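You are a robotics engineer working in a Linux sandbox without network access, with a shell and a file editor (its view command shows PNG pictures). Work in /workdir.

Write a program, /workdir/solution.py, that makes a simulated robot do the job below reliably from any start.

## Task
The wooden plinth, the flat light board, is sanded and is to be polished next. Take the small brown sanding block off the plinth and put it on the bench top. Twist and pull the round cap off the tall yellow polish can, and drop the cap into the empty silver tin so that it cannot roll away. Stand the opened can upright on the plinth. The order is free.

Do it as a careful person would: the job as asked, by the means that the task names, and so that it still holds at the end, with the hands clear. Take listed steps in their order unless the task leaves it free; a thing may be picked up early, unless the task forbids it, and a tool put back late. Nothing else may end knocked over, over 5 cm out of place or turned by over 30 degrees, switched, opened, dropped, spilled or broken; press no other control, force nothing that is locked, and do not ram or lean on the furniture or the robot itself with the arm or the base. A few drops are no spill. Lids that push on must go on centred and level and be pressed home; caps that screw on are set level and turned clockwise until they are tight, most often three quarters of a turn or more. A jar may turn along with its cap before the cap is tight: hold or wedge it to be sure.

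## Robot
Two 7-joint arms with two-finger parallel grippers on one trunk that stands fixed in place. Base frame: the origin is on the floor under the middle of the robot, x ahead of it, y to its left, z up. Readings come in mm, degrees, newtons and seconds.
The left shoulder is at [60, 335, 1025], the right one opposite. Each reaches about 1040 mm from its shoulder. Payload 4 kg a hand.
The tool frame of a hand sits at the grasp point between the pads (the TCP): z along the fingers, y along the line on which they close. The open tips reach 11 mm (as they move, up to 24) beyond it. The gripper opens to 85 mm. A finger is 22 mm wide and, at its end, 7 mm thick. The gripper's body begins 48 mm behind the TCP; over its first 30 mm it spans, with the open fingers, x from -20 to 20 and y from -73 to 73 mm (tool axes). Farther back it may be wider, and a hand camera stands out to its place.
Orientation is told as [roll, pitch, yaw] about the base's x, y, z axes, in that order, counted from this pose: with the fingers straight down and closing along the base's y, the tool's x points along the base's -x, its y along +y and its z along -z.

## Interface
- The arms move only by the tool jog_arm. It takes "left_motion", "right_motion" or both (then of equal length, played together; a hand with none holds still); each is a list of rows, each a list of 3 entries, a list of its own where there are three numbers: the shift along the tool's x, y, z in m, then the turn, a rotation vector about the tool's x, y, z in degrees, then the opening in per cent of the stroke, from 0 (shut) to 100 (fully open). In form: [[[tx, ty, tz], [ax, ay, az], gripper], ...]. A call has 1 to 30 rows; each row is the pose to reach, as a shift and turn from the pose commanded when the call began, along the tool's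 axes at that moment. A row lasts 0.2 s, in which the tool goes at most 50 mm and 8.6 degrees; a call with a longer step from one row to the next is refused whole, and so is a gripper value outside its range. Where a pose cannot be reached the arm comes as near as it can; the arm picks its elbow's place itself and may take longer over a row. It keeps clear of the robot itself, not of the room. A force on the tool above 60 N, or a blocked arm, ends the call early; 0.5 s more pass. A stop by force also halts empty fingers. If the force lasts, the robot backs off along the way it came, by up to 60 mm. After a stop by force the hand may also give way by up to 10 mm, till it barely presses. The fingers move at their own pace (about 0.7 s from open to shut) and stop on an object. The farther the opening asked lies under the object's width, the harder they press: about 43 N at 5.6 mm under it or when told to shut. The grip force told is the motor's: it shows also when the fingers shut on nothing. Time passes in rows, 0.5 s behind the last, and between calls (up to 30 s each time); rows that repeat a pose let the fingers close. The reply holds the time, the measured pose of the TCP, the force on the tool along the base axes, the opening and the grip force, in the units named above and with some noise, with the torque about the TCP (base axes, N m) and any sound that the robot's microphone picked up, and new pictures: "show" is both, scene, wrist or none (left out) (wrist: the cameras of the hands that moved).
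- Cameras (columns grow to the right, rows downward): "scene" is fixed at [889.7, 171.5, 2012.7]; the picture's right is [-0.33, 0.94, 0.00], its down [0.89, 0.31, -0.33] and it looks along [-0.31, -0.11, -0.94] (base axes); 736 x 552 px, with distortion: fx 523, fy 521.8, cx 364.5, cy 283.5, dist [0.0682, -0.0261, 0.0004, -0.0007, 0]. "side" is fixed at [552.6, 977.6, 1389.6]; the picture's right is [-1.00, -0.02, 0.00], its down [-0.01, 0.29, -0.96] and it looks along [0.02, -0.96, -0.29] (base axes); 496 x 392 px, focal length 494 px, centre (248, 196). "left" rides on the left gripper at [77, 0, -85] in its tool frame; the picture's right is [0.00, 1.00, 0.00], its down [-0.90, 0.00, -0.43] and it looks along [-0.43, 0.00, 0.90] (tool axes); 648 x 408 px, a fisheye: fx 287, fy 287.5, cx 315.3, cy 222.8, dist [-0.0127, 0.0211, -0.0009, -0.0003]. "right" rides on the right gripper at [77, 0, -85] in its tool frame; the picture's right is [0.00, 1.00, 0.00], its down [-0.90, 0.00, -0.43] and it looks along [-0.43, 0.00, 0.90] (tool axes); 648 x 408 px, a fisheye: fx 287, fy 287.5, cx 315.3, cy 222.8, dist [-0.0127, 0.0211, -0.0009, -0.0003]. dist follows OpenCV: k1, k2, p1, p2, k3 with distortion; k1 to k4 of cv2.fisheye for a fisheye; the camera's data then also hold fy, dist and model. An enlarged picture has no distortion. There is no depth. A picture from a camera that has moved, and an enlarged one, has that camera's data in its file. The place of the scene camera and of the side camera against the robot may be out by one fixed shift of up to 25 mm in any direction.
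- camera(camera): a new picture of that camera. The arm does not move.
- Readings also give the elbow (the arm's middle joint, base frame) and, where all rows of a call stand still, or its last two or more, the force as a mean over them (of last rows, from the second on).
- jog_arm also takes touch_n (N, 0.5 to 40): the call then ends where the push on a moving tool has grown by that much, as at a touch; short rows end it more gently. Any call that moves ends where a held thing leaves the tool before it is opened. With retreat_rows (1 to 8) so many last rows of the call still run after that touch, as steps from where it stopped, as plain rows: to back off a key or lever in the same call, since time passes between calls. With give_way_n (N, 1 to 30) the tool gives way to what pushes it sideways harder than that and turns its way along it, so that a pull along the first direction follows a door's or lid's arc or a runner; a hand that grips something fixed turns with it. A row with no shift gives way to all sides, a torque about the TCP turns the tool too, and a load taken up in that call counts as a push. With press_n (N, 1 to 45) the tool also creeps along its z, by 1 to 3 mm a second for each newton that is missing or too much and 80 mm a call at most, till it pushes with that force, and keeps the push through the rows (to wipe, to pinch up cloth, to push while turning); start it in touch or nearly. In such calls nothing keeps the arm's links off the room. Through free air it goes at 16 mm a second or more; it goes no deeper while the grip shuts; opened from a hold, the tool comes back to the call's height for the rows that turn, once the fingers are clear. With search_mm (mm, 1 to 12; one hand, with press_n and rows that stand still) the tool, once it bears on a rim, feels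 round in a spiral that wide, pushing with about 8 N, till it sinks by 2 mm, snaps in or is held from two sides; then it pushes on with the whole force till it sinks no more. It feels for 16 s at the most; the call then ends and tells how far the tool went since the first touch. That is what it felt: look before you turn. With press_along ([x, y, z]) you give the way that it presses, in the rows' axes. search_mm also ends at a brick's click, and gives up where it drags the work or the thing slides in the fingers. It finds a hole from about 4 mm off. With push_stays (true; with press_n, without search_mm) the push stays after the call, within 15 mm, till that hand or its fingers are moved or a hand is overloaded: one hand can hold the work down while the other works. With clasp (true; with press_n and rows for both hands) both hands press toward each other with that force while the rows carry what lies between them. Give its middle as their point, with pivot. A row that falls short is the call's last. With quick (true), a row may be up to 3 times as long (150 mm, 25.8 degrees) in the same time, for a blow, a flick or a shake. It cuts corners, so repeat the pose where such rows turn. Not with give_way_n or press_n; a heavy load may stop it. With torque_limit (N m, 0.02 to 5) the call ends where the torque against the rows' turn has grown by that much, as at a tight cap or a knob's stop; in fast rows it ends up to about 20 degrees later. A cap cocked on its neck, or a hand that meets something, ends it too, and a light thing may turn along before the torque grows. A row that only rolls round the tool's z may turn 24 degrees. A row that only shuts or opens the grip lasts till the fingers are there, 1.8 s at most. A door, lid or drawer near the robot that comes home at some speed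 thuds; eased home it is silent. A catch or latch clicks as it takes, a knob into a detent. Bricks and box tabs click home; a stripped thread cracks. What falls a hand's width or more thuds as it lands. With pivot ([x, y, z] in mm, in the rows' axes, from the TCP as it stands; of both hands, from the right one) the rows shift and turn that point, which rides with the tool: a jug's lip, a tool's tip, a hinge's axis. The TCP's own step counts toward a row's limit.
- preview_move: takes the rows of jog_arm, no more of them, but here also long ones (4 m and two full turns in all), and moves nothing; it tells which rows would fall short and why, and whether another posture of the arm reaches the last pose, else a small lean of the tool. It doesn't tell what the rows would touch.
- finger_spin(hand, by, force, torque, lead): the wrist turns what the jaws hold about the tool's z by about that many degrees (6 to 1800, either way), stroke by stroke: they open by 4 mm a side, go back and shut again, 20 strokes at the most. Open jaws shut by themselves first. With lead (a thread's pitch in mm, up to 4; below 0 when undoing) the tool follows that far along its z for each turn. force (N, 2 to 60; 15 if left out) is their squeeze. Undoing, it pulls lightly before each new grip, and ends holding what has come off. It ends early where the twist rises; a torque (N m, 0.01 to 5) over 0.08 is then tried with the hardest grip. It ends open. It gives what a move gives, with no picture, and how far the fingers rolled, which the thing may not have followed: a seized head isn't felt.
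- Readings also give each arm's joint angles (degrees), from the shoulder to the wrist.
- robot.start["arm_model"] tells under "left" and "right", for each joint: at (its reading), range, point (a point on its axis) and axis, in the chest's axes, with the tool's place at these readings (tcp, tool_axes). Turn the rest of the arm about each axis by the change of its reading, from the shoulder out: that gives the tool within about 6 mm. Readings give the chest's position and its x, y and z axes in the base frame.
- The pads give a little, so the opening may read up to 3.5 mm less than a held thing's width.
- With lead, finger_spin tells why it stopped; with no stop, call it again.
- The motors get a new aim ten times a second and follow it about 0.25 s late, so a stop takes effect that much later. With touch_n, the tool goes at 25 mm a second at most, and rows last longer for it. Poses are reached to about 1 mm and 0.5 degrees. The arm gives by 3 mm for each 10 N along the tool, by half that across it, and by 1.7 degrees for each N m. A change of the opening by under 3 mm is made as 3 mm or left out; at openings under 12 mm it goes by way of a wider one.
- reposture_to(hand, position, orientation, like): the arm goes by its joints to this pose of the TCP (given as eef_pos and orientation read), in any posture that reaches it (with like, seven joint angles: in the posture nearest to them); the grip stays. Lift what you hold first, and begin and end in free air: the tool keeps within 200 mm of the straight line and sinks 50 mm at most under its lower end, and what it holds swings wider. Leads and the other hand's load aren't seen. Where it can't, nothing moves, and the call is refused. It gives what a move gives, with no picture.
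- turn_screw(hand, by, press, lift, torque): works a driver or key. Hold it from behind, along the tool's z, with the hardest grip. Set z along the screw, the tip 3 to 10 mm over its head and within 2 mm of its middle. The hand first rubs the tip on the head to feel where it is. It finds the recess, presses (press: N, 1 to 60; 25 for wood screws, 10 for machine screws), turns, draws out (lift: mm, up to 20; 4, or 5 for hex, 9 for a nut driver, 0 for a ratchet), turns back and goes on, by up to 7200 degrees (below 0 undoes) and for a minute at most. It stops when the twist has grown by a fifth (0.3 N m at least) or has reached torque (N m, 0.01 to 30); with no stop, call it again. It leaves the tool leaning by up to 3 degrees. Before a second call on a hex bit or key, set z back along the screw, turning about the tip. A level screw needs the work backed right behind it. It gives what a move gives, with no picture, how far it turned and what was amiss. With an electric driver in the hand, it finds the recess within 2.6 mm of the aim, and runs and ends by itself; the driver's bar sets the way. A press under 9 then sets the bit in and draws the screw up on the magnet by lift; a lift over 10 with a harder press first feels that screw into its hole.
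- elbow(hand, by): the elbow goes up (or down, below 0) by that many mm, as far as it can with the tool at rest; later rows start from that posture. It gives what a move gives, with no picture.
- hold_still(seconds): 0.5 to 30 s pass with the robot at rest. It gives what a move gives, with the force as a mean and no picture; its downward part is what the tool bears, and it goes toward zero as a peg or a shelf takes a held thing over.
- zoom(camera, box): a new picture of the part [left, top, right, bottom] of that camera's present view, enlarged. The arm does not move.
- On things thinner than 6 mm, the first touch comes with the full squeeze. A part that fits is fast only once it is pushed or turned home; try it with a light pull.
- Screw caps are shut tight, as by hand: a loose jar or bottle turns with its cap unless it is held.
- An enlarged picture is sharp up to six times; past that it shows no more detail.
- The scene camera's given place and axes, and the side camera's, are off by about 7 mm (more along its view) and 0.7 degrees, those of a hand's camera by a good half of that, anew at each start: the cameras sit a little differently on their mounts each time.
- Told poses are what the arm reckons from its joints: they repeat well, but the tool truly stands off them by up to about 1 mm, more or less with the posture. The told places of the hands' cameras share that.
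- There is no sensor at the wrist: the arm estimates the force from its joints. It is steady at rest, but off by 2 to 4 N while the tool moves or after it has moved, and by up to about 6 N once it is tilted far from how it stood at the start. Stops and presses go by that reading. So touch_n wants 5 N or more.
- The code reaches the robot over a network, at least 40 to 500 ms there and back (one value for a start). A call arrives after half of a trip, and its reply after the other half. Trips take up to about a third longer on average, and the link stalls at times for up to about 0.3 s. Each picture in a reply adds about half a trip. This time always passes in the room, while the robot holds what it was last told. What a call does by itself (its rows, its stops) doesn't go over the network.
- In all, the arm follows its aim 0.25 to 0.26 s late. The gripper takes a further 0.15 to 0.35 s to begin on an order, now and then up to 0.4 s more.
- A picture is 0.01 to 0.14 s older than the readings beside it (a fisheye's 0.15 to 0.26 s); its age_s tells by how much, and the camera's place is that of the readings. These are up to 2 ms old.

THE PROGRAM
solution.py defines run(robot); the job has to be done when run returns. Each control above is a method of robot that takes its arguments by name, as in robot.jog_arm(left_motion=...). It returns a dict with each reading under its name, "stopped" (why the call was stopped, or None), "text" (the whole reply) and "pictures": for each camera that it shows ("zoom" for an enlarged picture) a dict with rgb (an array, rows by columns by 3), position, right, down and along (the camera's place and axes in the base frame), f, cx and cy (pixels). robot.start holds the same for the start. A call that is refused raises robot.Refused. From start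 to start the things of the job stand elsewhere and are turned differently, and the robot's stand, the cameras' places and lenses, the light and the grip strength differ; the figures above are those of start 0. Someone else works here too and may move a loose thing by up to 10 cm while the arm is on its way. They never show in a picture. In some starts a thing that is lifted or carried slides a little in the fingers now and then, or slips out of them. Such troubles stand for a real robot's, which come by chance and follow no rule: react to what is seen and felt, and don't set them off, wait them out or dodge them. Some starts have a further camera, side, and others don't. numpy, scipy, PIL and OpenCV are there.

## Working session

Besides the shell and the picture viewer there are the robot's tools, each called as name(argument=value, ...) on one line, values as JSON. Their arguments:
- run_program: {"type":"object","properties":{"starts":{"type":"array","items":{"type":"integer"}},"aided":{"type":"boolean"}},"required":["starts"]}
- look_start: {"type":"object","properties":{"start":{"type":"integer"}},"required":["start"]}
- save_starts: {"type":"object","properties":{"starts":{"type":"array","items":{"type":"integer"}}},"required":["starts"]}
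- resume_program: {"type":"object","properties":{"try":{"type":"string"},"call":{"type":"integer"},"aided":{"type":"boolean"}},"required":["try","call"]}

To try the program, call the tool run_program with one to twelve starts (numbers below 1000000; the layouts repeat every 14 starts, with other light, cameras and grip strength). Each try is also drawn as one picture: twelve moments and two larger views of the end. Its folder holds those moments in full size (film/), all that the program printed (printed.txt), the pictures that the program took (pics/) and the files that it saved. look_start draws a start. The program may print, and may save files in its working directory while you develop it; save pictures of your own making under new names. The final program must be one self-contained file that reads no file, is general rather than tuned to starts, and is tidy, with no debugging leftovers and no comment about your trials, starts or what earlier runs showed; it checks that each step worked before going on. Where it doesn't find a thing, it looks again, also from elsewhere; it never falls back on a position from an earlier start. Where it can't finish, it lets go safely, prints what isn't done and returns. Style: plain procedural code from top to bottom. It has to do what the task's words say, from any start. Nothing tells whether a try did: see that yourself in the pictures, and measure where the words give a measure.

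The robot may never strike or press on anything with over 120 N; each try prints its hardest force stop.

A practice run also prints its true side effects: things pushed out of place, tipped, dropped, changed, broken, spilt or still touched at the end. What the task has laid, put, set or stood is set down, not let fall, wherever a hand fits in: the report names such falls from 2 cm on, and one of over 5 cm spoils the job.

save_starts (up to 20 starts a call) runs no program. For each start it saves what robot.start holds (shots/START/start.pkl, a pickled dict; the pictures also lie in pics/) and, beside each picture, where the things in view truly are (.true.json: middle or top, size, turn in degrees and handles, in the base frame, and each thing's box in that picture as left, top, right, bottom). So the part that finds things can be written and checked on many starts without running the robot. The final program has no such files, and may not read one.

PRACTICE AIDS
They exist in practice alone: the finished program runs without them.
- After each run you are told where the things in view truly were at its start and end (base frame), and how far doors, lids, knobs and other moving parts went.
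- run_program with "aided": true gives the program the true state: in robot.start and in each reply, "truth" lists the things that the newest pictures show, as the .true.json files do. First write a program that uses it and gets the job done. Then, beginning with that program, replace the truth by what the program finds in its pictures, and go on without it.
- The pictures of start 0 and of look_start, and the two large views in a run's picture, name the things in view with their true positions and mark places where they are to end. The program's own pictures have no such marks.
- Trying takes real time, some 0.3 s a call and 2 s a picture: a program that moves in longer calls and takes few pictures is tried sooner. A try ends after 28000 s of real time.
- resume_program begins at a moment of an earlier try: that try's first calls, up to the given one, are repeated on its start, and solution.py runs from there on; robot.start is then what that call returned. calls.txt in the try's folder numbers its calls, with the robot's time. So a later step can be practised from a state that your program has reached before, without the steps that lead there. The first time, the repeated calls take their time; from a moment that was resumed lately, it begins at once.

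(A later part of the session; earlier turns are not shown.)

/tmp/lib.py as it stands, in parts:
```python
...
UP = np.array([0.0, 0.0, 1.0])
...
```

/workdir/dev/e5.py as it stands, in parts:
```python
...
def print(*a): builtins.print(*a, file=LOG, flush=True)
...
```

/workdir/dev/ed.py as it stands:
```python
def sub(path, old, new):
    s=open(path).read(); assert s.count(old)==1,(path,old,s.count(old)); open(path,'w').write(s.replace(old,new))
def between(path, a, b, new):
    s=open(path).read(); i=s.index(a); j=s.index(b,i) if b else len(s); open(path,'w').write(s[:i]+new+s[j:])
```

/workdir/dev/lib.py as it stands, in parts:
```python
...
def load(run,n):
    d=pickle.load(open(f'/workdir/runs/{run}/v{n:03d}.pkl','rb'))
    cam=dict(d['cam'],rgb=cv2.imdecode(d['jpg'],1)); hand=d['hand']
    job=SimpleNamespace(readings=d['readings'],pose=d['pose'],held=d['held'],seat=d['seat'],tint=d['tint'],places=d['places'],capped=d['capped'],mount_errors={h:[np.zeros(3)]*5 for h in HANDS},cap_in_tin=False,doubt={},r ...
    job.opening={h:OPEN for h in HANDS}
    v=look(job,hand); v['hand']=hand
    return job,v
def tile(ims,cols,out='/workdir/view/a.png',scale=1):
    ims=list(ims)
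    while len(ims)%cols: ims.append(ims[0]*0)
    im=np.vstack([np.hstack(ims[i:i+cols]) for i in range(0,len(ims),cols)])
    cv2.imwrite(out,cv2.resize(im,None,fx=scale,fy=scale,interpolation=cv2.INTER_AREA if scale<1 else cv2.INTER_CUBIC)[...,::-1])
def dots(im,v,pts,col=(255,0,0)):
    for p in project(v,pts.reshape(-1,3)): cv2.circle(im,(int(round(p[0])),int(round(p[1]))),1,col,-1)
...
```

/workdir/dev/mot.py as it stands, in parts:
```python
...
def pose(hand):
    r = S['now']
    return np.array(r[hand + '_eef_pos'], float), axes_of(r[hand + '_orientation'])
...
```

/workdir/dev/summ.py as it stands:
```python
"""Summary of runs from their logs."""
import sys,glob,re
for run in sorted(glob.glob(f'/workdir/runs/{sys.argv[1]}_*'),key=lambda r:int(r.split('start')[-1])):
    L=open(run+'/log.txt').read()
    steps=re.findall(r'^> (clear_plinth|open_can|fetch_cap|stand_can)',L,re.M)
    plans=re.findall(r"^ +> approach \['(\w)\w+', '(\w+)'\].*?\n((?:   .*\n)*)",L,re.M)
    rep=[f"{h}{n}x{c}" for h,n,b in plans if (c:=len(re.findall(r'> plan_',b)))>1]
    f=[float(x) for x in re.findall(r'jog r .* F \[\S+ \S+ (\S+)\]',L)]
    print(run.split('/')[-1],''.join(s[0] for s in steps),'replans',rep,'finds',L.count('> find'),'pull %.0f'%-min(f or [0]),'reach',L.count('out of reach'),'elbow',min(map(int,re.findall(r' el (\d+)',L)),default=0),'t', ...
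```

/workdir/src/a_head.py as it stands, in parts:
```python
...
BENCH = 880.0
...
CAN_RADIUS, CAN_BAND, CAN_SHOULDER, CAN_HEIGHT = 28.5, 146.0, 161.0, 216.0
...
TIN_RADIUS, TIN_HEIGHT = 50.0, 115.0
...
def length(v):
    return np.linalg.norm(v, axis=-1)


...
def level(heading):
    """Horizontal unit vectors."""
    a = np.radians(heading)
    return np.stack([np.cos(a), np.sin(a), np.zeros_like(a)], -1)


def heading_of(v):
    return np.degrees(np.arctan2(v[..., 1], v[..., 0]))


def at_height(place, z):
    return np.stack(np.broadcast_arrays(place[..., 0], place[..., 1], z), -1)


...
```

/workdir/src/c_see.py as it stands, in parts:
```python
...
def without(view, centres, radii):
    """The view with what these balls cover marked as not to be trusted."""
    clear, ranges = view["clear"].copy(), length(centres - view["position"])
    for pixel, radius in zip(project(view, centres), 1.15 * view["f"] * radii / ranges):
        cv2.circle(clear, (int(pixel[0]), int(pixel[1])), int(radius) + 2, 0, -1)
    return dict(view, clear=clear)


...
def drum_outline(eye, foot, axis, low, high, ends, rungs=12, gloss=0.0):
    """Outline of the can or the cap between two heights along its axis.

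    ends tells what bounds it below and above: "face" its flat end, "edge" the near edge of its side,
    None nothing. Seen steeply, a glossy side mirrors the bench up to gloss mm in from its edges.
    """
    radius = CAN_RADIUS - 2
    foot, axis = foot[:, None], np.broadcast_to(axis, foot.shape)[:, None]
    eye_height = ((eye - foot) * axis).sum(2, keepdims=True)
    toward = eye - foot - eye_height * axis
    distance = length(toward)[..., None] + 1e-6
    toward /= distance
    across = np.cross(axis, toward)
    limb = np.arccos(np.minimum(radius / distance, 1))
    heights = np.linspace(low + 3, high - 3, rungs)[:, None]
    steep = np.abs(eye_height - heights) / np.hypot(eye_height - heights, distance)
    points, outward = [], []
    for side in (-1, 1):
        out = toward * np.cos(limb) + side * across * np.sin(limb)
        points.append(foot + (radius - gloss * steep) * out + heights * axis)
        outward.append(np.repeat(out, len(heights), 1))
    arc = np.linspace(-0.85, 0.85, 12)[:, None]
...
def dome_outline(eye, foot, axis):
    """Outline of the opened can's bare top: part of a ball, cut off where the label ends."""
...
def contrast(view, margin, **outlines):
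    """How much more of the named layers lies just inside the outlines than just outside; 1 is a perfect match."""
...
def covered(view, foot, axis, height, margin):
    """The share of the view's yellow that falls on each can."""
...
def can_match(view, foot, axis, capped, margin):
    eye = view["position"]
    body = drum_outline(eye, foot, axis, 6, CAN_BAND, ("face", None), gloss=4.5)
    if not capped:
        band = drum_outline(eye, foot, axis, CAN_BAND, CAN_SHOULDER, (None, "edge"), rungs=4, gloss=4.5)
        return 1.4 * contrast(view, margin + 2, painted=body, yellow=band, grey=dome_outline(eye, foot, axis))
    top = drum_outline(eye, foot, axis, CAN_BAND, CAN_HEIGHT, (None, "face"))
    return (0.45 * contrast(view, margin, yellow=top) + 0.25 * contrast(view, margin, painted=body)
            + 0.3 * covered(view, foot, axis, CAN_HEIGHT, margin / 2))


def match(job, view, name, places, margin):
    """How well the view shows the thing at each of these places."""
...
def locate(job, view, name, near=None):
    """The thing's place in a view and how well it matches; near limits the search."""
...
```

```bash
cd /workdir; python3 dev/summ.py 011 | cut -c1-260; for s in 39 33; do echo == $s; awk '/^> stand_can/{c++} c==1' runs/011_start$s/log.txt | cut -c1-150 | grep -E "jog|swing|plan_can|v[0-9]+l can|!!|q 0\.[7-9]|q 1\." | head -48; done
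```

```text
011_start29 coos replans [] finds 2 pull 10 reach 0 elbow 1266 t 270.6 | 
011_start31 cos replans ['lcanx2'] finds 2 pull 14 reach 0 elbow 1237 t 220.9 | 
011_start32 coos replans ['lcanx2'] finds 2 pull 15 reach 0 elbow 1306 t 274.2 | 
011_start33 cosss replans ['lcanx5', 'lcanx5', 'lcanx4'] finds 2 pull 10 reach 0 elbow 1239 t 391.5 | Trouble('the can is not where the left hand goes for it') ; Trouble('the can is not where the left hand goes for it')
011_start36 cos replans ['rcanx2', 'rtinx2', 'lcanx2'] finds 2 pull 16 reach 0 elbow 1205 t 244.0 | 
011_start39 coosssss replans ['lcanx2', 'lcanx5', 'lcanx5', 'lcanx5', 'lcanx5', 'lcanx5'] finds 2 pull 18 reach 0 elbow 1241 t 667.2 | Trouble('the can is not where the left hand goes for it') ; Trouble('the can is not where the left hand goes for it') ; Troub
011_start40 coosss replans [] finds 2 pull 17 reach 0 elbow 1234 t 416.5 | Trouble('the can has slid in the fingers') ; Trouble('the can has slid in the fingers')
011_start41 coos replans ['rcanx2', 'lcanx4'] finds 2 pull 12 reach 0 elbow 1211 t 283.4 | 
011_start43 coos replans [] finds 2 pull 17 reach 0 elbow 1276 t 288.9 | 
== 39
    > plan_can ['left', 'can'] t 215.4
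    swing l [ 512.6   52.9 1200.   -57.5   15. ] q [  6   3   1 118  83 -50 -61] like [  6   4   0 118  83 -50 -61] t 225.8 
    . v59r plinth [826.  237.9   0. ] q 0.92 err [6.  5.9 0. ]
    . v58l can [591.8 -80.2   0. ] q 0.56 err [ 0.8 -3.2  0. ]
    . v58l can [591.8 -80.2   0. ] q 0.56 err [ 0.8 -3.2  0. ]
    jog l [524.6  25.2 950.  -57.5  15. ] n 14 err [-0.5  0.6 -0.3] F [-0.7, 0.7, 0.8] w 85.3 q [  9  41   0 133  50 -71  -4] el 1342 t 230.4 
    . v61r plinth [826.1 237.4   0. ] q 0.93 err [6.1 5.4 0. ]
    . v60l can [589.3 -76.7   0. ] q 0.79 err [-1.7  0.3  0. ]
    . v60l can [589.2 -76.6   0. ] q 0.79 err [-1.8  0.4  0. ]
    jog l [535.4   7.7 950.  -57.5  15. ] n 3 err [-0.5 -0.4  0.1] F [-2.0, 3.2, 0.1] w 85.3 q [ 11  41  -1 130  47 -69  -6] el 1341 t 232.8 
    . v63r plinth [826.  237.9   0. ] q 0.92 err [6.  5.9 0. ]
    . v62l can [589.3 -77.6   0. ] q 0.76 err [-1.7 -0.6  0. ]
    . v62l can [589.4 -77.5   0. ] q 0.76 err [-1.6 -0.5  0. ]
    jog l [551.7 -18.5 950.  -57.5  15. ] n 3 err [-1.2 -0.3 -0.3] F [0.2, 2.4, 0.6] w 85.3 q [ 15  42  -2 126  44 -66  -8] el 1337 t 235.2 
    . v65r plinth [826.  237.9   0. ] q 0.92 err [6.  5.9 0. ]
    . v64l can [ 611.8 -133.1    0. ] q 0.73 err [ 20.8 -56.1   0. ]
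    . v64l can [ 603.2 -114.6    0. ] q 0.72 err [ 12.2 -37.6   0. ]
    jog l [526.   31.8 950.  -57.5  15. ] n 4 err [-0.4  0.5  0.5] F [0.0, 0.8, 0.3] w 85.3 q [  8  41   0 133  51 -71  -5] el 1343 t 237.8 
    jog l [ 512.6   52.9 1200.   -57.5   15. ] n 14 err [-0.2  0.3  0.6] F [1.1, 1.5, -1.7] w 85.3 q [  3   4  -1 118  84 -51 -61] el 1445 t 241.3 
    > plan_can ['left', 'can'] t 241.3
    swing l [ 506.    -0.3 1200.   -49.6   15. ] q [ 13   1  -9 121  62 -30 -51] like [ 23   1   0 121  61 -29 -50] t 243.2 
    . v67r plinth [826.  237.9   0. ] q 0.92 err [6.  5.9 0. ]
    . v66l can [595.1 -83.6   0. ] q 0.62 err [ 4.1 -6.6  0. ]
    . v66l can [595.1 -83.6   0. ] q 0.62 err [ 4.1 -6.6  0. ]
    > plan_can ['left', 'can'] t 243.2
    swing l [ 504.9   36.2 1200.   -53.    15. ] q [  7   1  -4 121  75 -41 -58] like [ 13   1   0 121  75 -40 -58] t 245.9 
    . v69r plinth [826.  237.4   0. ] q 0.92 err [6.  5.4 0. ]
    . v68l can [592.2 -80.2   0. ] q 0.55 err [ 1.2 -3.2  0. ]
    . v68l can [592.2 -80.2   0. ] q 0.55 err [ 1.2 -3.2  0. ]
    jog l [517.   19.7 950.  -53.   15. ] n 14 err [-1.  -0.  -0.2] F [0.1, 3.0, 0.6] w 85.3 q [ 16  40   2 137  40 -74  -3] el 1345 t 250.5 
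    . v70l plinth [820.  229.9   0. ] q 0.70 err [ 0.  -2.1  0. ]
    . v71r plinth [826.  237.9   0. ] q 0.92 err [6.  5.9 0. ]
    . v70l can [590.1 -77.1   0. ] q 0.81 err [-0.9 -0.1  0. ]
    . v70l can [590. -77.   0.] q 0.81 err [-1. -0.  0.]
    jog l [529.9   2.9 950.  -53.   15. ] n 3 err [-0.8 -0.6  0.3] F [-0.1, 2.2, -1.2] w 85.3 q [ 18  41   2 134  38 -71  -4] el 1344 t 252.8 
    . v73r plinth [825.6 237.4   0. ] q 0.92 err [5.6 5.4 0. ]
    . v72l can [591.4 -80.5   0. ] q 0.78 err [ 0.4 -3.5  0. ]
    . v72l can [589.5 -77.    0. ] q 0.80 err [-1.5 -0.   0. ]
    jog l [547.4 -21.1 950.  -53.   15. ] n 3 err [-1.2 -0.6 -0.6] F [-1.9, 2.4, 0.9] w 85.3 q [ 20  41   0 130  36 -67  -6] el 1341 t 255.2 
    . v75r plinth [826.  237.4   0. ] q 0.93 err [6.  5.4 0. ]
    . v74l can [590.4 -79.5   0. ] q 0.76 err [-0.6 -2.5  0. ]
    . v74l can [ 631.1 -170.1    0. ] q 0.75 err [ 40.1 -93.1   0. ]
    jog l [520.   16.3 950.  -53.   15. ] n 4 err [-1.1  0.3  0.5] F [0.8, -0.1, -0.3] w 85.3 q [ 16  40   2 136  40 -73  -3] el 1345 t 257.8 
    jog l [ 504.9   36.2 1200.   -53.    15. ] n 14 err [0.3 1.  0.6] F [-0.7, 0.8, -0.8] w 85.3 q [  8   1  -3 121  77 -42 -60] el 1446 t 261.3 
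    > plan_can ['left', 'can'] t 261.3
    swing l [ 518.8  -70.7 1200.   -41.5   25. ] q [ 34   5  -7 106   3   4  -3] like [ 41   5   0 106   0   4   0] t 266.2 
    . v76l plinth [819.2 226.4   0.7] q 0.89 err [-0.8 -5.6  0.7]
    . v77r plinth [826.  237.9   0. ] q 0.92 err [6.  5.9 0. ]
== 33
    > plan_can ['left', 'can'] t 160.2
    swing l [ 505.6    6.7 1200.   -49.1   15. ] q [ 23   0   2 122  63 -31 -51] like [ 22   0   0 121  62 -30 -51] t 169.2 
    . v44l plinth [870.  -37.2   0. ] q 0.97 err [-0.  -3.2  0. ]
    . v45r plinth [871.  -31.2   0. ] q 0.92 err [1.  2.8 0. ]
    . v44l can [ 601.  -117.2    0. ] q 0.64 err [-5.  -6.2  0. ]
    . v45r can [ 603.8 -106.6    0. ] q 0.71 err [-2.2  4.4  0. ]
    . v44l can [ 601.  -117.2    0. ] q 0.64 err [-5.  -6.2  0. ]
    jog l [519.1 -22.7 950.  -49.1  15. ] n 14 err [-1.   0.2  0.4] F [1.9, -0.6, -2.9] w 85.3 q [ 28  40   3 136  24 -72  -3] el 1346 t 173.2 
    . v46l plinth [874.9 -35.6   0. ] q 0.92 err [ 4.9 -1.6  0. ]
    . v47r plinth [870.9 -30.7   0. ] q 0.93 err [0.9 3.3 0. ]
    . v46l can [ 605.  -116.2    0. ] q 0.77 err [-1.  -5.2  0. ]
    . v47r can [ 603.9 -106.7    0. ] q 0.71 err [-2.1  4.3  0. ]
    . v46l can [ 605.  -116.6    0. ] q 0.76 err [-1.  -5.6  0. ]
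    jog l [539.5 -41.  950.  -49.1  15. ] n 3 err [-0.9  0.7  0.1] F [0.2, 0.0, -1.6] w 85.3 q [ 28  41   2 131  24 -68  -4] el 1343 t 175.1 
    . v48l plinth [876.  -35.6   0. ] q 0.92 err [ 6.  -1.6  0. ]
    . v49r plinth [870.9 -31.2   0. ] q 0.93 err [0.9 2.8 0. ]
    . v48l can [ 604.1 -115.6    0. ] q 0.73 err [-1.9 -4.6  0. ]
    . v49r can [ 603.9 -106.6    0. ] q 0.71 err [-2.1  4.4  0. ]
    . v48l can [ 603.4 -114.6    0. ] q 0.73 err [-2.6 -3.6  0. ]
    jog l [557.6 -61.7 950.  -49.1  15. ] n 3 err [-0.2  0.4 -0.4] F [0.2, 0.3, -0.6] w 85.3 q [ 30  42   2 126  22 -64  -5] el 1339 t 177.0 
    . v50l plinth [875.9 -35.2   0. ] q 0.91 err [ 5.9 -1.2  0. ]
    . v51r plinth [870.4 -30.7   0.7] q 0.93 err [0.4 3.3 0.7]
    . v50l can [ 602.6 -112.7    0. ] q 0.73 err [-3.4 -1.7  0. ]
    . v51r can [ 603.4 -106.6    0. ] q 0.72 err [-2.6  4.4  0. ]
    . v50l can [ 603.9 -113.2    0. ] q 0.73 err [-2.1 -2.2  0. ]
    jog l [574.4 -79.2 950.  -49.1  15. ] n 3 err [-0.9  0.7  0.2] F [-0.7, 0.3, -1.7] w 85.3 q [ 30  42   1 122  22 -61  -6] el 1335 t 178.9 
    . v52l plinth [874.9 -35.6   0. ] q 0.92 err [ 4.9 -1.6  0. ]
    . v53r plinth [870.9 -30.7   0. ] q 0.93 err [0.9 3.3 0. ]
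    . v52l can [ 614.8 -125.6    0. ] q 0.73 err [  8.8 -14.6   0. ]
    . v53r can [ 602.9 -107.2    0. ] q 0.80 err [-3.1  3.8  0. ]
    . v52l can [ 614.7 -125.6    0. ] q 0.73 err [  8.7 -14.6   0. ]
    jog l [522.  -12.2 950.  -49.1  15. ] n 6 err [-0.4  1.2  0.4] F [1.0, 1.2, -2.2] w 85.3 q [ 26  40   3 137  27 -73  -3] el 1346 t 181.3 
    jog l [ 505.6    6.7 1200.   -49.1   15. ] n 14 err [-0.1  0.6  0.9] F [0.2, 0.1, -1.3] w 85.3 q [ 18   0  -3 121  64 -30 -53] el 1446 t 184.9 
    > plan_can ['left', 'can'] t 184.9
    swing l [ 499.3  -29.8 1200.   -39.7   15. ] q [ 28   1 -11 121   4 -17  -4] like [ 40   1   0 121   0 -17   0] t 188.7 
    . v54l plinth [870.9 -37.2   0. ] q 0.96 err [ 0.9 -3.2  0. ]
    . v55r plinth [870.9 -30.7   0. ] q 0.92 err [0.9 3.3 0. ]
    . v54l can [ 603.8 -117.6    0. ] q 0.65 err [-2.2 -6.6  0. ]
    . v55r can [ 603.8 -106.7    0. ] q 0.71 err [-2.2  4.3  0. ]
    . v54l can [ 603.8 -117.6    0. ] q 0.65 err [-2.2 -6.6  0. ]
    > plan_can ['left', 'can'] t 188.7
    swing l [ 497.3  -11.9 1200.   -44.8   15. ] q [ 23  -1  -6 122  43 -22 -37] like [ 31  -1   0 122  39 -21 -34] t 192.1 
    . v56l plinth [871.  -38.7   0. ] q 0.97 err [ 1.  -4.7  0. ]
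    . v57r plinth [870.9 -31.2   0. ] q 0.91 err [0.9 2.8 0. ]
    . v56l can [ 603.8 -117.6    0. ] q 0.67 err [-2.2 -6.6  0. ]
    . v57r can [ 603.3 -107.     0. ] q 0.70 err [-2.7  4.   0. ]
    . v56l can [ 603.8 -117.6    0. ] q 0.67 err [-2.2 -6.6  0. ]
    jog l [515.1 -29.6 950.  -44.8  15. ] n 14 err [-0.3 -0.2 -0.7] F [1.6, 0.0, -0.9] w 85.3 q [ 29  41  -3 137  12 -73   2] el 1343 t 196.4 
```

```bash
cd /workdir && cat > dev/t_close.py <<'E'
import sys; sys.path.insert(0,'/workdir/dev')
from lib import *
ims=[]
for run,n in (('011_start39',62),('011_start39',64),('011_start33',52)):
    job,v=load(run,n); W=pickle.load(open(f'/workdir/runs/{run}/v{n:03d}.pkl','rb'))['W']; t=np.r_[W['can']['centre'][:2],0]
    im=v['rgb'].copy(); foot=at_height(t[None],BENCH)
    for o in (drum_outline(v['position'], foot, UP, 6, CAN_BAND, ("face", None), gloss=4.5),): dots(im,v,o[0])
    ims+= [im[:,150:500],np.dstack([v['painted']*200]*3).clip(0,255).astype(np.uint8)[:,150:500]]
    d=level(job.pose['left'][3])
    for m in (1,2,6): print(run,n,m,[round(float(x),2) for x in match(job,v,'can',t+np.array([-20,-10,-5,0,5,10,20,40,60,100])[:,None]*d,m)])
tile([ims[0],ims[2],ims[4],ims[1],ims[3],ims[5]],3)
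E
python3 dev/t_close.py
```

```text
011_start39 62 1 [0.47, 0.7, 0.64, 0.79, 0.74, 0.49, 0.42, 0.41, 0.37, 0.37]
011_start39 62 2 [0.64, 0.67, 0.65, 0.78, 0.79, 0.48, 0.56, 0.39, 0.41, 0.38]
011_start39 62 6 [0.6, 0.67, 0.8, 0.86, 0.73, 0.74, 0.57, 0.58, 0.35, 0.44]
011_start39 64 1 [0.38, 0.67, 0.66, 0.82, 0.66, 0.48, 0.39, 0.47, 0.38, 0.48]
011_start39 64 2 [0.48, 0.69, 0.68, 0.82, 0.76, 0.57, 0.42, 0.46, 0.38, 0.49]
011_start39 64 6 [0.5, 0.63, 0.81, 0.83, 0.74, 0.73, 0.69, 0.43, 0.5, 0.51]
011_start33 52 1 [0.11, 0.09, 0.2, 0.14, 0.05, 0.31, 0.47, 0.4, 0.17, -0.04]
011_start33 52 2 [0.02, 0.16, 0.24, 0.22, 0.31, 0.46, 0.58, 0.46, 0.27, -0.16]
011_start33 52 6 [0.11, 0.59, 0.88, 0.82, 0.78, 0.71, 0.75, 0.54, 0.32, 0.04]
```

View /workdir/view/a.png

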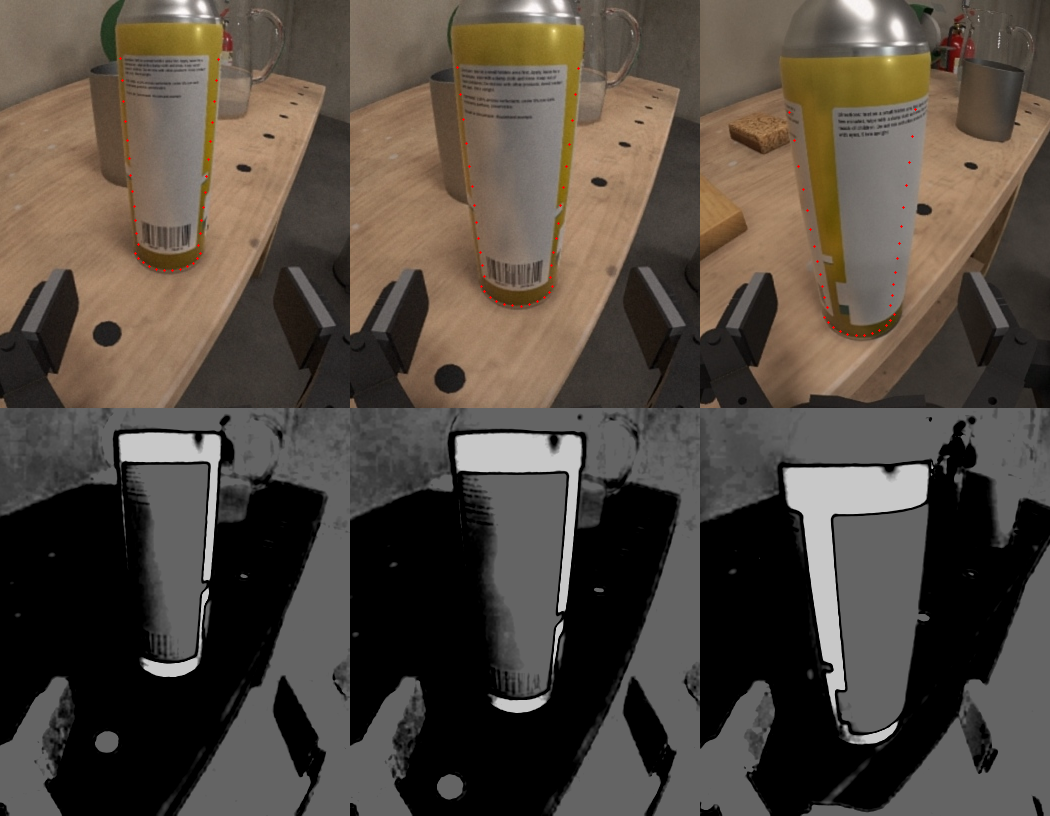

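```bash
cd /workdir && cat > dev/t_var.py <<'E'
"""Detector variants on the logged views of the can: python3 dev/t_var.py capped(0/1) part"""
import sys; sys.path.insert(0,'/workdir/dev')
import lib
from lib import *
capped=bool(int(sys.argv[1])); part=int(sys.argv[2])
exec(open('/workdir/dev/variants.py').read())
rows=[]; rng=np.random.default_rng(0)
for run in sorted(glob.glob('/workdir/runs/01[0-9]_*'))[part::2]:
    run=run.split('/')[-1]; L=open(f'/workdir/runs/{run}/log.txt').read(); seen=[]
    for n,h in sorted({(int(a),b) for a,b in re.findall(r'\. v(\d+)([lr]) can',L)}):
        d=pickle.load(open(f'/workdir/runs/{run}/v{n:03d}.pkl','rb'))
        if d['capped']!=capped or d['held']['left']=='can' and h=='l' or 'can' not in d['shown'] or d['held'][d['hand']]: continue
        t=np.r_[d['W']['can']['centre'][:2],0]; key=np.r_[d['cam']['position'],t]
        if any(length(key-k)<12 for k in seen): continue
        seen.append(key); job,v=load(run,n)
        if not capped and 'tin' in job.places: v=without(v, at_height(job.places["tin"], BENCH + TIN_HEIGHT)[None], 0.7 * TIN_RADIUS)
        near=t+np.r_[rng.uniform(-30,30,2),0]; r=[]
        for name,setup in VARIANTS.items():
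            setup(); p,q=lib.locate(job,v,'can',near); e=p-t; f=level(heading_of(t-v['position'])); r.append((e@f,e@np.cross(UP,f),q))
        rows.append((run,n,h,length(t[:2]-v['position'][:2]),v['position'][2],r))
pickle.dump((list(VARIANTS),rows),open(f'/workdir/view/var{part}.pkl','wb'))
E
cat > dev/t_var_show.py <<'E'
import pickle,numpy as np
np.set_printoptions(precision=2,suppress=True,linewidth=200)
names,rows=pickle.load(open('/workdir/view/var0.pkl','rb')); rows+=pickle.load(open('/workdir/view/var1.pkl','rb'))[1]
R=np.array([r[5] for r in rows]); D=np.array([r[3] for r in rows]); Z=np.array([r[4] for r in rows])
for title,m in (('low near',(Z<1150)&(D<150)),('low',(Z<1150)&(D>=150)),('high near',(Z>=1150)&(D<330)),('far',(Z>=1150)&(D>=330))):
    print(title,m.sum())
    for i,n in enumerate(names):
        e=R[m,i]; d=np.hypot(e[:,0],e[:,1]); ok=d<20
        if len(e): print(f'  {n:12s} bias {np.median(e[:,0]):5.1f} along sd {e[ok,0].std():4.1f} side sd {e[ok,1].std():4.1f} >8: {(d>8).sum():3d} >20: {(~ok).sum():3d} q min {e[ok,2].min():.2f} p10 {np.percentile(e[ok,2],10):.2f} med {np.median(e[:,2]):.2f}',[f'{rows[k][0][2:]}:{rows[k][1]}' for k in np.flatnonzero(m)[~ok][:3]])
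E
cat > dev/variants.py <<'E'
SRC=open('/workdir/src/c_see.py').read()
def variant(*subs):
    s=SRC
    for a,b in subs: assert a in s,a; s=s.replace(a,b)
    code=compile(s,'v','exec'); return lambda: exec(code,lib.__dict__)
PX=[("    radius = CAN_RADIUS - 2\n",""),("    toward /= distance\n","    toward /= distance\n    radius = CAN_RADIUS - np.minimum(length(eye - foot - high * axis)[..., None] / 200, 2.5)\n")]
G=lambda g:[("gloss=4.5",f"gloss={g}")]
OPENED="        return 1.4 * contrast(view, margin + 2, painted=body, yellow=band, grey=dome_outline(eye, foot, axis))"
COV=[(OPENED,"        return 1.1 * contrast(view, margin + 2, painted=body, yellow=band, grey=dome_outline(eye, foot, axis)) + 0.2 * covered(view, foot, axis, CAN_SHOULDER, margin / 2)")]
SPLIT=lambda a,b,c:[(OPENED,f"        return {a} * contrast(view, margin + 2, painted=body, grey=dome_outline(eye, foot, axis)) + {b} * contrast(view, margin + 2, yellow=band) + {c} * covered(view, foot, axis, CAN_SHOULDER, margin / 2)")]
VARIANTS={'now':variant(),'px':variant(*PX),'px g2':variant(*PX,*G(2.5)),'px cov':variant(*PX,*COV),'px split':variant(*PX,*SPLIT(.8,.45,0)),'px splitcov':variant(*PX,*SPLIT(.65,.35,.2))}
E
time (python3 dev/t_var.py 0 0 & python3 dev/t_var.py 0 1; wait); python3 dev/t_var_show.py
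```

```text
low near 45
  now          bias   3.0 along sd  3.0 side sd  1.4 >8:   6 >20:   5 q min 0.69 p10 0.73 med 0.91 ['0_start39:68', '0_start41:66', '1_start33:110']
  px           bias   5.1 along sd  4.0 side sd  1.6 >8:  10 >20:   4 q min 0.67 p10 0.69 med 0.89 ['0_start39:68', '0_start41:66', '1_start39:64']
  px g2        bias   6.8 along sd  3.6 side sd  1.3 >8:  19 >20:  10 q min 0.68 p10 0.74 med 0.89 ['0_start28:54', '0_start39:66', '0_start39:68']
  px cov       bias   4.9 along sd  2.9 side sd  1.6 >8:   6 >20:   2 q min 0.69 p10 0.74 med 0.90 ['1_start39:64', '1_start39:86']
  px split     bias   5.2 along sd  4.4 side sd  1.6 >8:  12 >20:   3 q min 0.63 p10 0.69 med 0.83 ['0_start39:68', '1_start39:64', '1_start39:86']
  px splitcov  bias   5.2 along sd  4.0 side sd  1.4 >8:  10 >20:   2 q min 0.69 p10 0.74 med 0.86 ['0_start39:68', '1_start39:86']
low 50
  now          bias   2.0 along sd  2.4 side sd  1.5 >8:   0 >20:   0 q min 0.70 p10 0.76 med 0.91 []
  px           bias   4.1 along sd  1.9 side sd  1.6 >8:   3 >20:   1 q min 0.71 p10 0.75 med 0.89 ['1_start39:62']
  px g2        bias   4.2 along sd  2.0 side sd  1.6 >8:   1 >20:   1 q min 0.66 p10 0.76 med 0.88 ['1_start33:48']
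  px cov       bias   4.0 along sd  2.0 side sd  1.6 >8:   2 >20:   0 q min 0.75 p10 0.78 med 0.89 []
  px split     bias   4.1 along sd  1.9 side sd  1.5 >8:   2 >20:   0 q min 0.68 p10 0.74 med 0.83 []
  px splitcov  bias   4.1 along sd  1.8 side sd  1.5 >8:   1 >20:   0 q min 0.74 p10 0.79 med 0.86 []
high near 40
  now          bias   4.1 along sd  2.5 side sd  2.3 >8:   7 >20:   0 q min 0.50 p10 0.55 med 0.61 []
  px           bias   5.3 along sd  2.5 side sd  2.5 >8:  11 >20:   0 q min 0.50 p10 0.55 med 0.64 []
  px g2        bias   5.1 along sd  3.0 side sd  2.6 >8:  14 >20:   0 q min 0.49 p10 0.54 med 0.62 []
  px cov       bias   4.9 along sd  2.5 side sd  2.5 >8:  10 >20:   0 q min 0.41 p10 0.49 med 0.63 []
  px split     bias   2.8 along sd  1.8 side sd  2.4 >8:   4 >20:   0 q min 0.39 p10 0.42 med 0.49 []
  px splitcov  bias   2.8 along sd  1.8 side sd  2.4 >8:   4 >20:   0 q min 0.33 p10 0.42 med 0.56 []
far 77
  now          bias   3.9 along sd  5.5 side sd  4.0 >8:  25 >20:   1 q min 0.29 p10 0.45 med 0.57 ['1_start29:106']
  px           bias   3.5 along sd  5.6 side sd  4.0 >8:  29 >20:   1 q min 0.30 p10 0.46 med 0.58 ['0_start43:54']
  px g2        bias   3.5 along sd  5.2 side sd  4.1 >8:  25 >20:   1 q min 0.30 p10 0.45 med 0.58 ['1_start29:106']
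  px cov       bias   3.5 along sd  5.6 side sd  4.0 >8:  29 >20:   1 q min 0.23 p10 0.39 med 0.58 ['0_start43:54']
  px split     bias   1.9 along sd  5.3 side sd  3.9 >8:  17 >20:   0 q min 0.24 p10 0.37 med 0.49 []
  px splitcov  bias   1.7 along sd  5.4 side sd  3.9 >8:  19 >20:   1 q min 0.19 p10 0.34 med 0.51 ['1_start41:59']
real	0m24.136s
user	0m45.607s
sys	0m0.300s
```

```bash
cd /workdir && cat > dev/t_close.py <<'E'
import sys; sys.path.insert(0,'/workdir/dev')
from lib import *
ims=[]
for run,n,f in (('011_start39',64,[611.8,-133.1,0]),('011_start39',74,[631.1,-170.1,0]),('011_start33',52,[614.8,-125.6,0])):
    job,v=load(run,n); W=pickle.load(open(f'/workdir/runs/{run}/v{n:03d}.pkl','rb'))['W']; t=np.r_[W['can']['centre'][:2],0]
    v=without(v, at_height(job.places["tin"], BENCH + TIN_HEIGHT)[None], 0.7 * TIN_RADIUS)
    im=v['rgb'].copy(); im[v['clear']<.5]//=2
    for p,col in ((t,(0,255,0)),(np.array(f),(255,0,0))):
        foot=at_height(p[None],BENCH); eye=v['position']
        O=dict(painted=drum_outline(eye, foot, UP, 6, CAN_BAND, ("face", None), gloss=4.5),yellow=drum_outline(eye, foot, UP, CAN_BAND, CAN_SHOULDER, (None, "edge"), rungs=4, gloss=4.5),grey=dome_outline(eye,foot,UP))
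        for o in O.values(): dots(im,v,o[0],col)
        print(run,n,p,[[round(float(contrast(v,m,**{k:o})[0]),2) for k,o in O.items()] for m in (4,8)],covered(v,foot,UP,CAN_SHOULDER,1))
    ims+= [im[:,150:500],np.dstack([v['yellow']*250,v['grey']*200,v['grey']*200]).clip(0,255).astype(np.uint8)[:,150:500]]
tile([ims[0],ims[2],ims[4],ims[1],ims[3],ims[5]],3)
E
python3 dev/t_close.py
```

```text
011_start39 64 [591. -77.   0.] [[0.33, 0.91, 0.54], [0.35, 0.99, 0.4]] [1.]
011_start39 64 [ 611.8 -133.1    0. ] [[0.27, 0.89, 0.67], [0.28, 0.93, 0.61]] [0.7]
011_start39 74 [591. -77.   0.] [[0.36, 0.9, 0.56], [0.39, 0.91, 0.37]] [1.]
011_start39 74 [ 631.1 -170.1    0. ] [[0.4, 0.71, 0.6], [0.38, 0.79, 0.59]] [0.6]
011_start33 52 [ 606. -111.    0.] [[0.13, 0.47, -0.03], [0.48, 0.95, 0.43]] [1.]
011_start33 52 [ 614.8 -125.6    0. ] [[0.33, 0.67, 0.4], [0.5, 0.97, 0.5]] [0.9]
```

View /workdir/view/a.png

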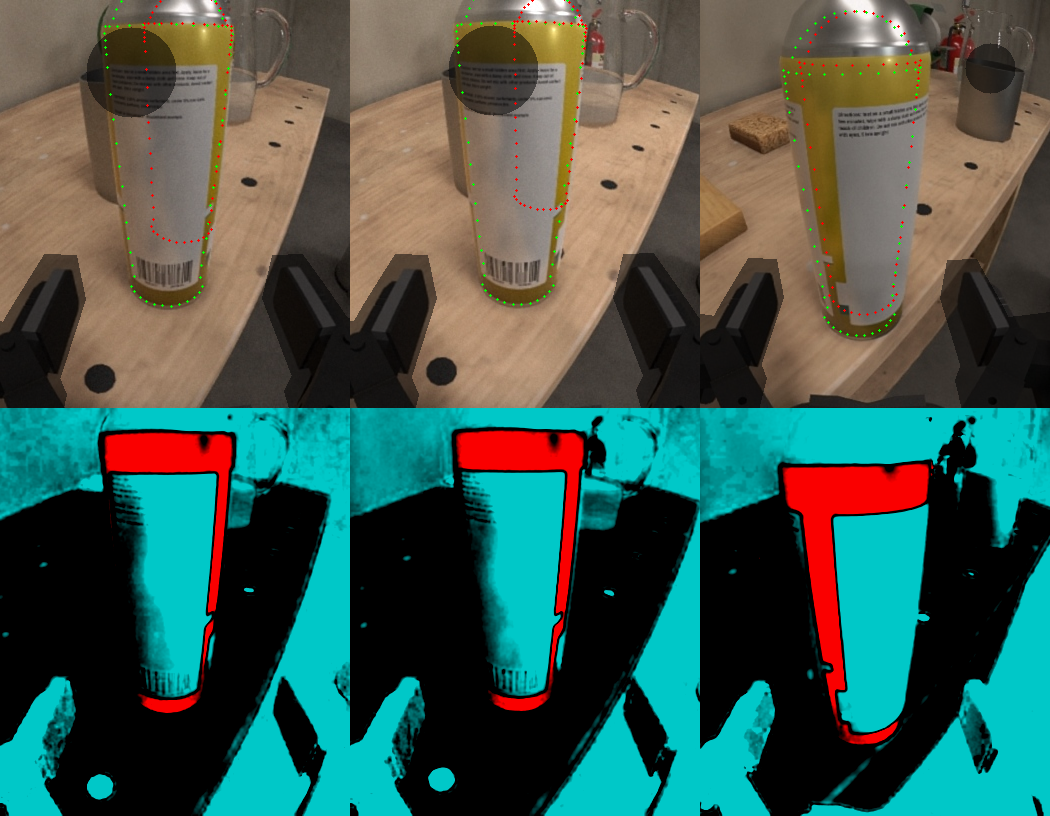

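```bash
cd /workdir && python3 - <<'E'
import sys; sys.path.insert(0,'dev')
from ed import *
sub('dev/t_var.py',"if not capped and 'tin' in job.places: v=","if not capped and 'tin' in job.places and v['position'][2]>1150: v=")
s=open('dev/variants.py').read()
s=s[:s.index('VARIANTS=')]+'''
SOLE=lambda a,b,c,d,m=2:[(OPENED,f"""        sole = drum_outline(eye, foot, axis, 5, 12, ("face", None), rungs=1)
        return ({a} * contrast(view, margin + {m}, painted=body, grey=dome_outline(eye, foot, axis)) + {b} * contrast(view, margin + {m}, yellow=band)
          + {c} * contrast(view, margin + {m}, painted=sole) + {d} * covered(view, foot, axis, CAN_SHOULDER, margin / 2))""")]
SH=[("CAN_SHOULDER","(CAN_SHOULDER+2)")]
VARIANTS={'now':variant(),'cov':variant(*COV),'px cov':variant(*PX,*COV),'px splitcov':variant(*PX,*SPLIT(.65,.35,.2)),
 'px sole':variant(*PX,*SOLE(.7,.35,.2,0)),'px solecov':variant(*PX,*SOLE(.65,.3,.15,.15)),'px solecov sh':variant(*PX,*SOLE(.65,.3,.15,.15),*SH),'solecov':variant(*SOLE(.65,.3,.15,.15)),'px solecov m1':variant(*PX,*SOLE(.65,.3,.15,.15,1))}
'''
open('dev/variants.py','w').write(s)
E
(python3 dev/t_var.py 0 0 & python3 dev/t_var.py 0 1; wait); python3 dev/t_var_show.py
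```

```text
low near 45
  now          bias   3.0 along sd  3.0 side sd  1.4 >8:   3 >20:   2 q min 0.69 p10 0.78 med 0.95 ['0_start39:68', '1_start33:110']
  cov          bias   2.8 along sd  3.0 side sd  1.4 >8:   1 >20:   0 q min 0.70 p10 0.77 med 0.94 []
  px cov       bias   5.4 along sd  3.5 side sd  1.6 >8:  11 >20:   1 q min 0.73 p10 0.76 med 0.91 ['0_start39:66']
  px splitcov  bias   5.3 along sd  3.9 side sd  1.3 >8:  12 >20:   0 q min 0.72 p10 0.76 med 0.88 []
  px sole      bias   4.7 along sd  2.6 side sd  1.5 >8:   3 >20:   0 q min 0.60 p10 0.64 med 0.78 []
  px solecov   bias   4.7 along sd  2.6 side sd  1.6 >8:   3 >20:   0 q min 0.67 p10 0.71 med 0.84 []
  px solecov sh bias   4.3 along sd  2.1 side sd  1.6 >8:   3 >20:   0 q min 0.62 p10 0.69 med 0.80 []
  solecov      bias   3.0 along sd  2.1 side sd  1.4 >8:   0 >20:   0 q min 0.67 p10 0.73 med 0.87 []
  px solecov m1 bias   3.6 along sd  1.6 side sd  1.4 >8:   1 >20:   0 q min 0.64 p10 0.70 med 0.81 []
low 50
  now          bias   2.1 along sd  2.4 side sd  1.6 >8:   1 >20:   0 q min 0.70 p10 0.78 med 0.93 []
  cov          bias   2.0 along sd  2.4 side sd  1.6 >8:   1 >20:   0 q min 0.75 p10 0.81 med 0.93 []
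  px cov       bias   4.2 along sd  1.7 side sd  1.8 >8:   2 >20:   0 q min 0.75 p10 0.82 med 0.90 []
  px splitcov  bias   4.3 along sd  1.7 side sd  1.5 >8:   3 >20:   0 q min 0.74 p10 0.81 med 0.86 []
  px sole      bias   4.3 along sd  1.7 side sd  1.4 >8:   3 >20:   0 q min 0.70 p10 0.73 med 0.81 []
  px solecov   bias   4.3 along sd  1.7 side sd  1.5 >8:   3 >20:   0 q min 0.75 p10 0.79 med 0.85 []
  px solecov sh bias   4.0 along sd  1.5 side sd  1.6 >8:   1 >20:   0 q min 0.78 p10 0.80 med 0.84 []
  solecov      bias   2.4 along sd  2.0 side sd  1.5 >8:   1 >20:   0 q min 0.76 p10 0.81 med 0.89 []
  px solecov m1 bias   3.8 along sd  1.3 side sd  1.4 >8:   0 >20:   0 q min 0.70 p10 0.77 med 0.85 []
high near 40
  now          bias   4.1 along sd  2.5 side sd  2.3 >8:   7 >20:   0 q min 0.50 p10 0.55 med 0.61 []
  cov          bias   4.1 along sd  2.5 side sd  2.3 >8:   7 >20:   0 q min 0.41 p10 0.50 med 0.64 []
  px cov       bias   4.9 along sd  2.5 side sd  2.5 >8:  10 >20:   0 q min 0.41 p10 0.49 med 0.63 []
  px splitcov  bias   2.8 along sd  1.8 side sd  2.4 >8:   4 >20:   0 q min 0.33 p10 0.42 med 0.56 []
  px sole      bias   3.5 along sd  2.2 side sd  2.5 >8:   6 >20:   0 q min 0.35 p10 0.40 med 0.47 []
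  px solecov   bias   3.6 along sd  2.2 side sd  2.6 >8:   9 >20:   0 q min 0.35 p10 0.40 med 0.54 []
  px solecov sh bias   2.4 along sd  2.7 side sd  2.3 >8:   5 >20:   0 q min 0.34 p10 0.41 med 0.55 []
  solecov      bias   3.1 along sd  2.4 side sd  2.4 >8:   4 >20:   0 q min 0.34 p10 0.40 med 0.53 []
  px solecov m1 bias   4.5 along sd  3.1 side sd  2.3 >8:  11 >20:   0 q min 0.31 p10 0.38 med 0.50 []
far 77
  now          bias   3.9 along sd  5.5 side sd  4.0 >8:  25 >20:   1 q min 0.29 p10 0.45 med 0.57 ['1_start29:106']
  cov          bias   3.9 along sd  5.5 side sd  4.0 >8:  25 >20:   1 q min 0.23 p10 0.39 med 0.57 ['1_start29:106']
  px cov       bias   3.5 along sd  5.6 side sd  4.0 >8:  29 >20:   1 q min 0.23 p10 0.39 med 0.58 ['0_start43:54']
  px splitcov  bias   1.7 along sd  5.4 side sd  3.9 >8:  19 >20:   1 q min 0.19 p10 0.34 med 0.51 ['1_start41:59']
  px sole      bias   3.4 along sd  5.2 side sd  4.1 >8:  25 >20:   1 q min 0.28 p10 0.36 med 0.52 ['1_start29:106']
  px solecov   bias   3.4 along sd  5.3 side sd  4.1 >8:  25 >20:   0 q min 0.24 p10 0.36 med 0.55 []
  px solecov sh bias   3.0 along sd  5.1 side sd  4.0 >8:  22 >20:   0 q min 0.25 p10 0.36 med 0.54 []
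  solecov      bias   3.5 along sd  5.1 side sd  4.1 >8:  24 >20:   1 q min 0.24 p10 0.34 med 0.54 ['1_start29:106']
  px solecov m1 bias   3.4 along sd  5.4 side sd  4.2 >8:  25 >20:   2 q min 0.25 p10 0.36 med 0.50 ['0_start41:57', '1_start41:59']
```

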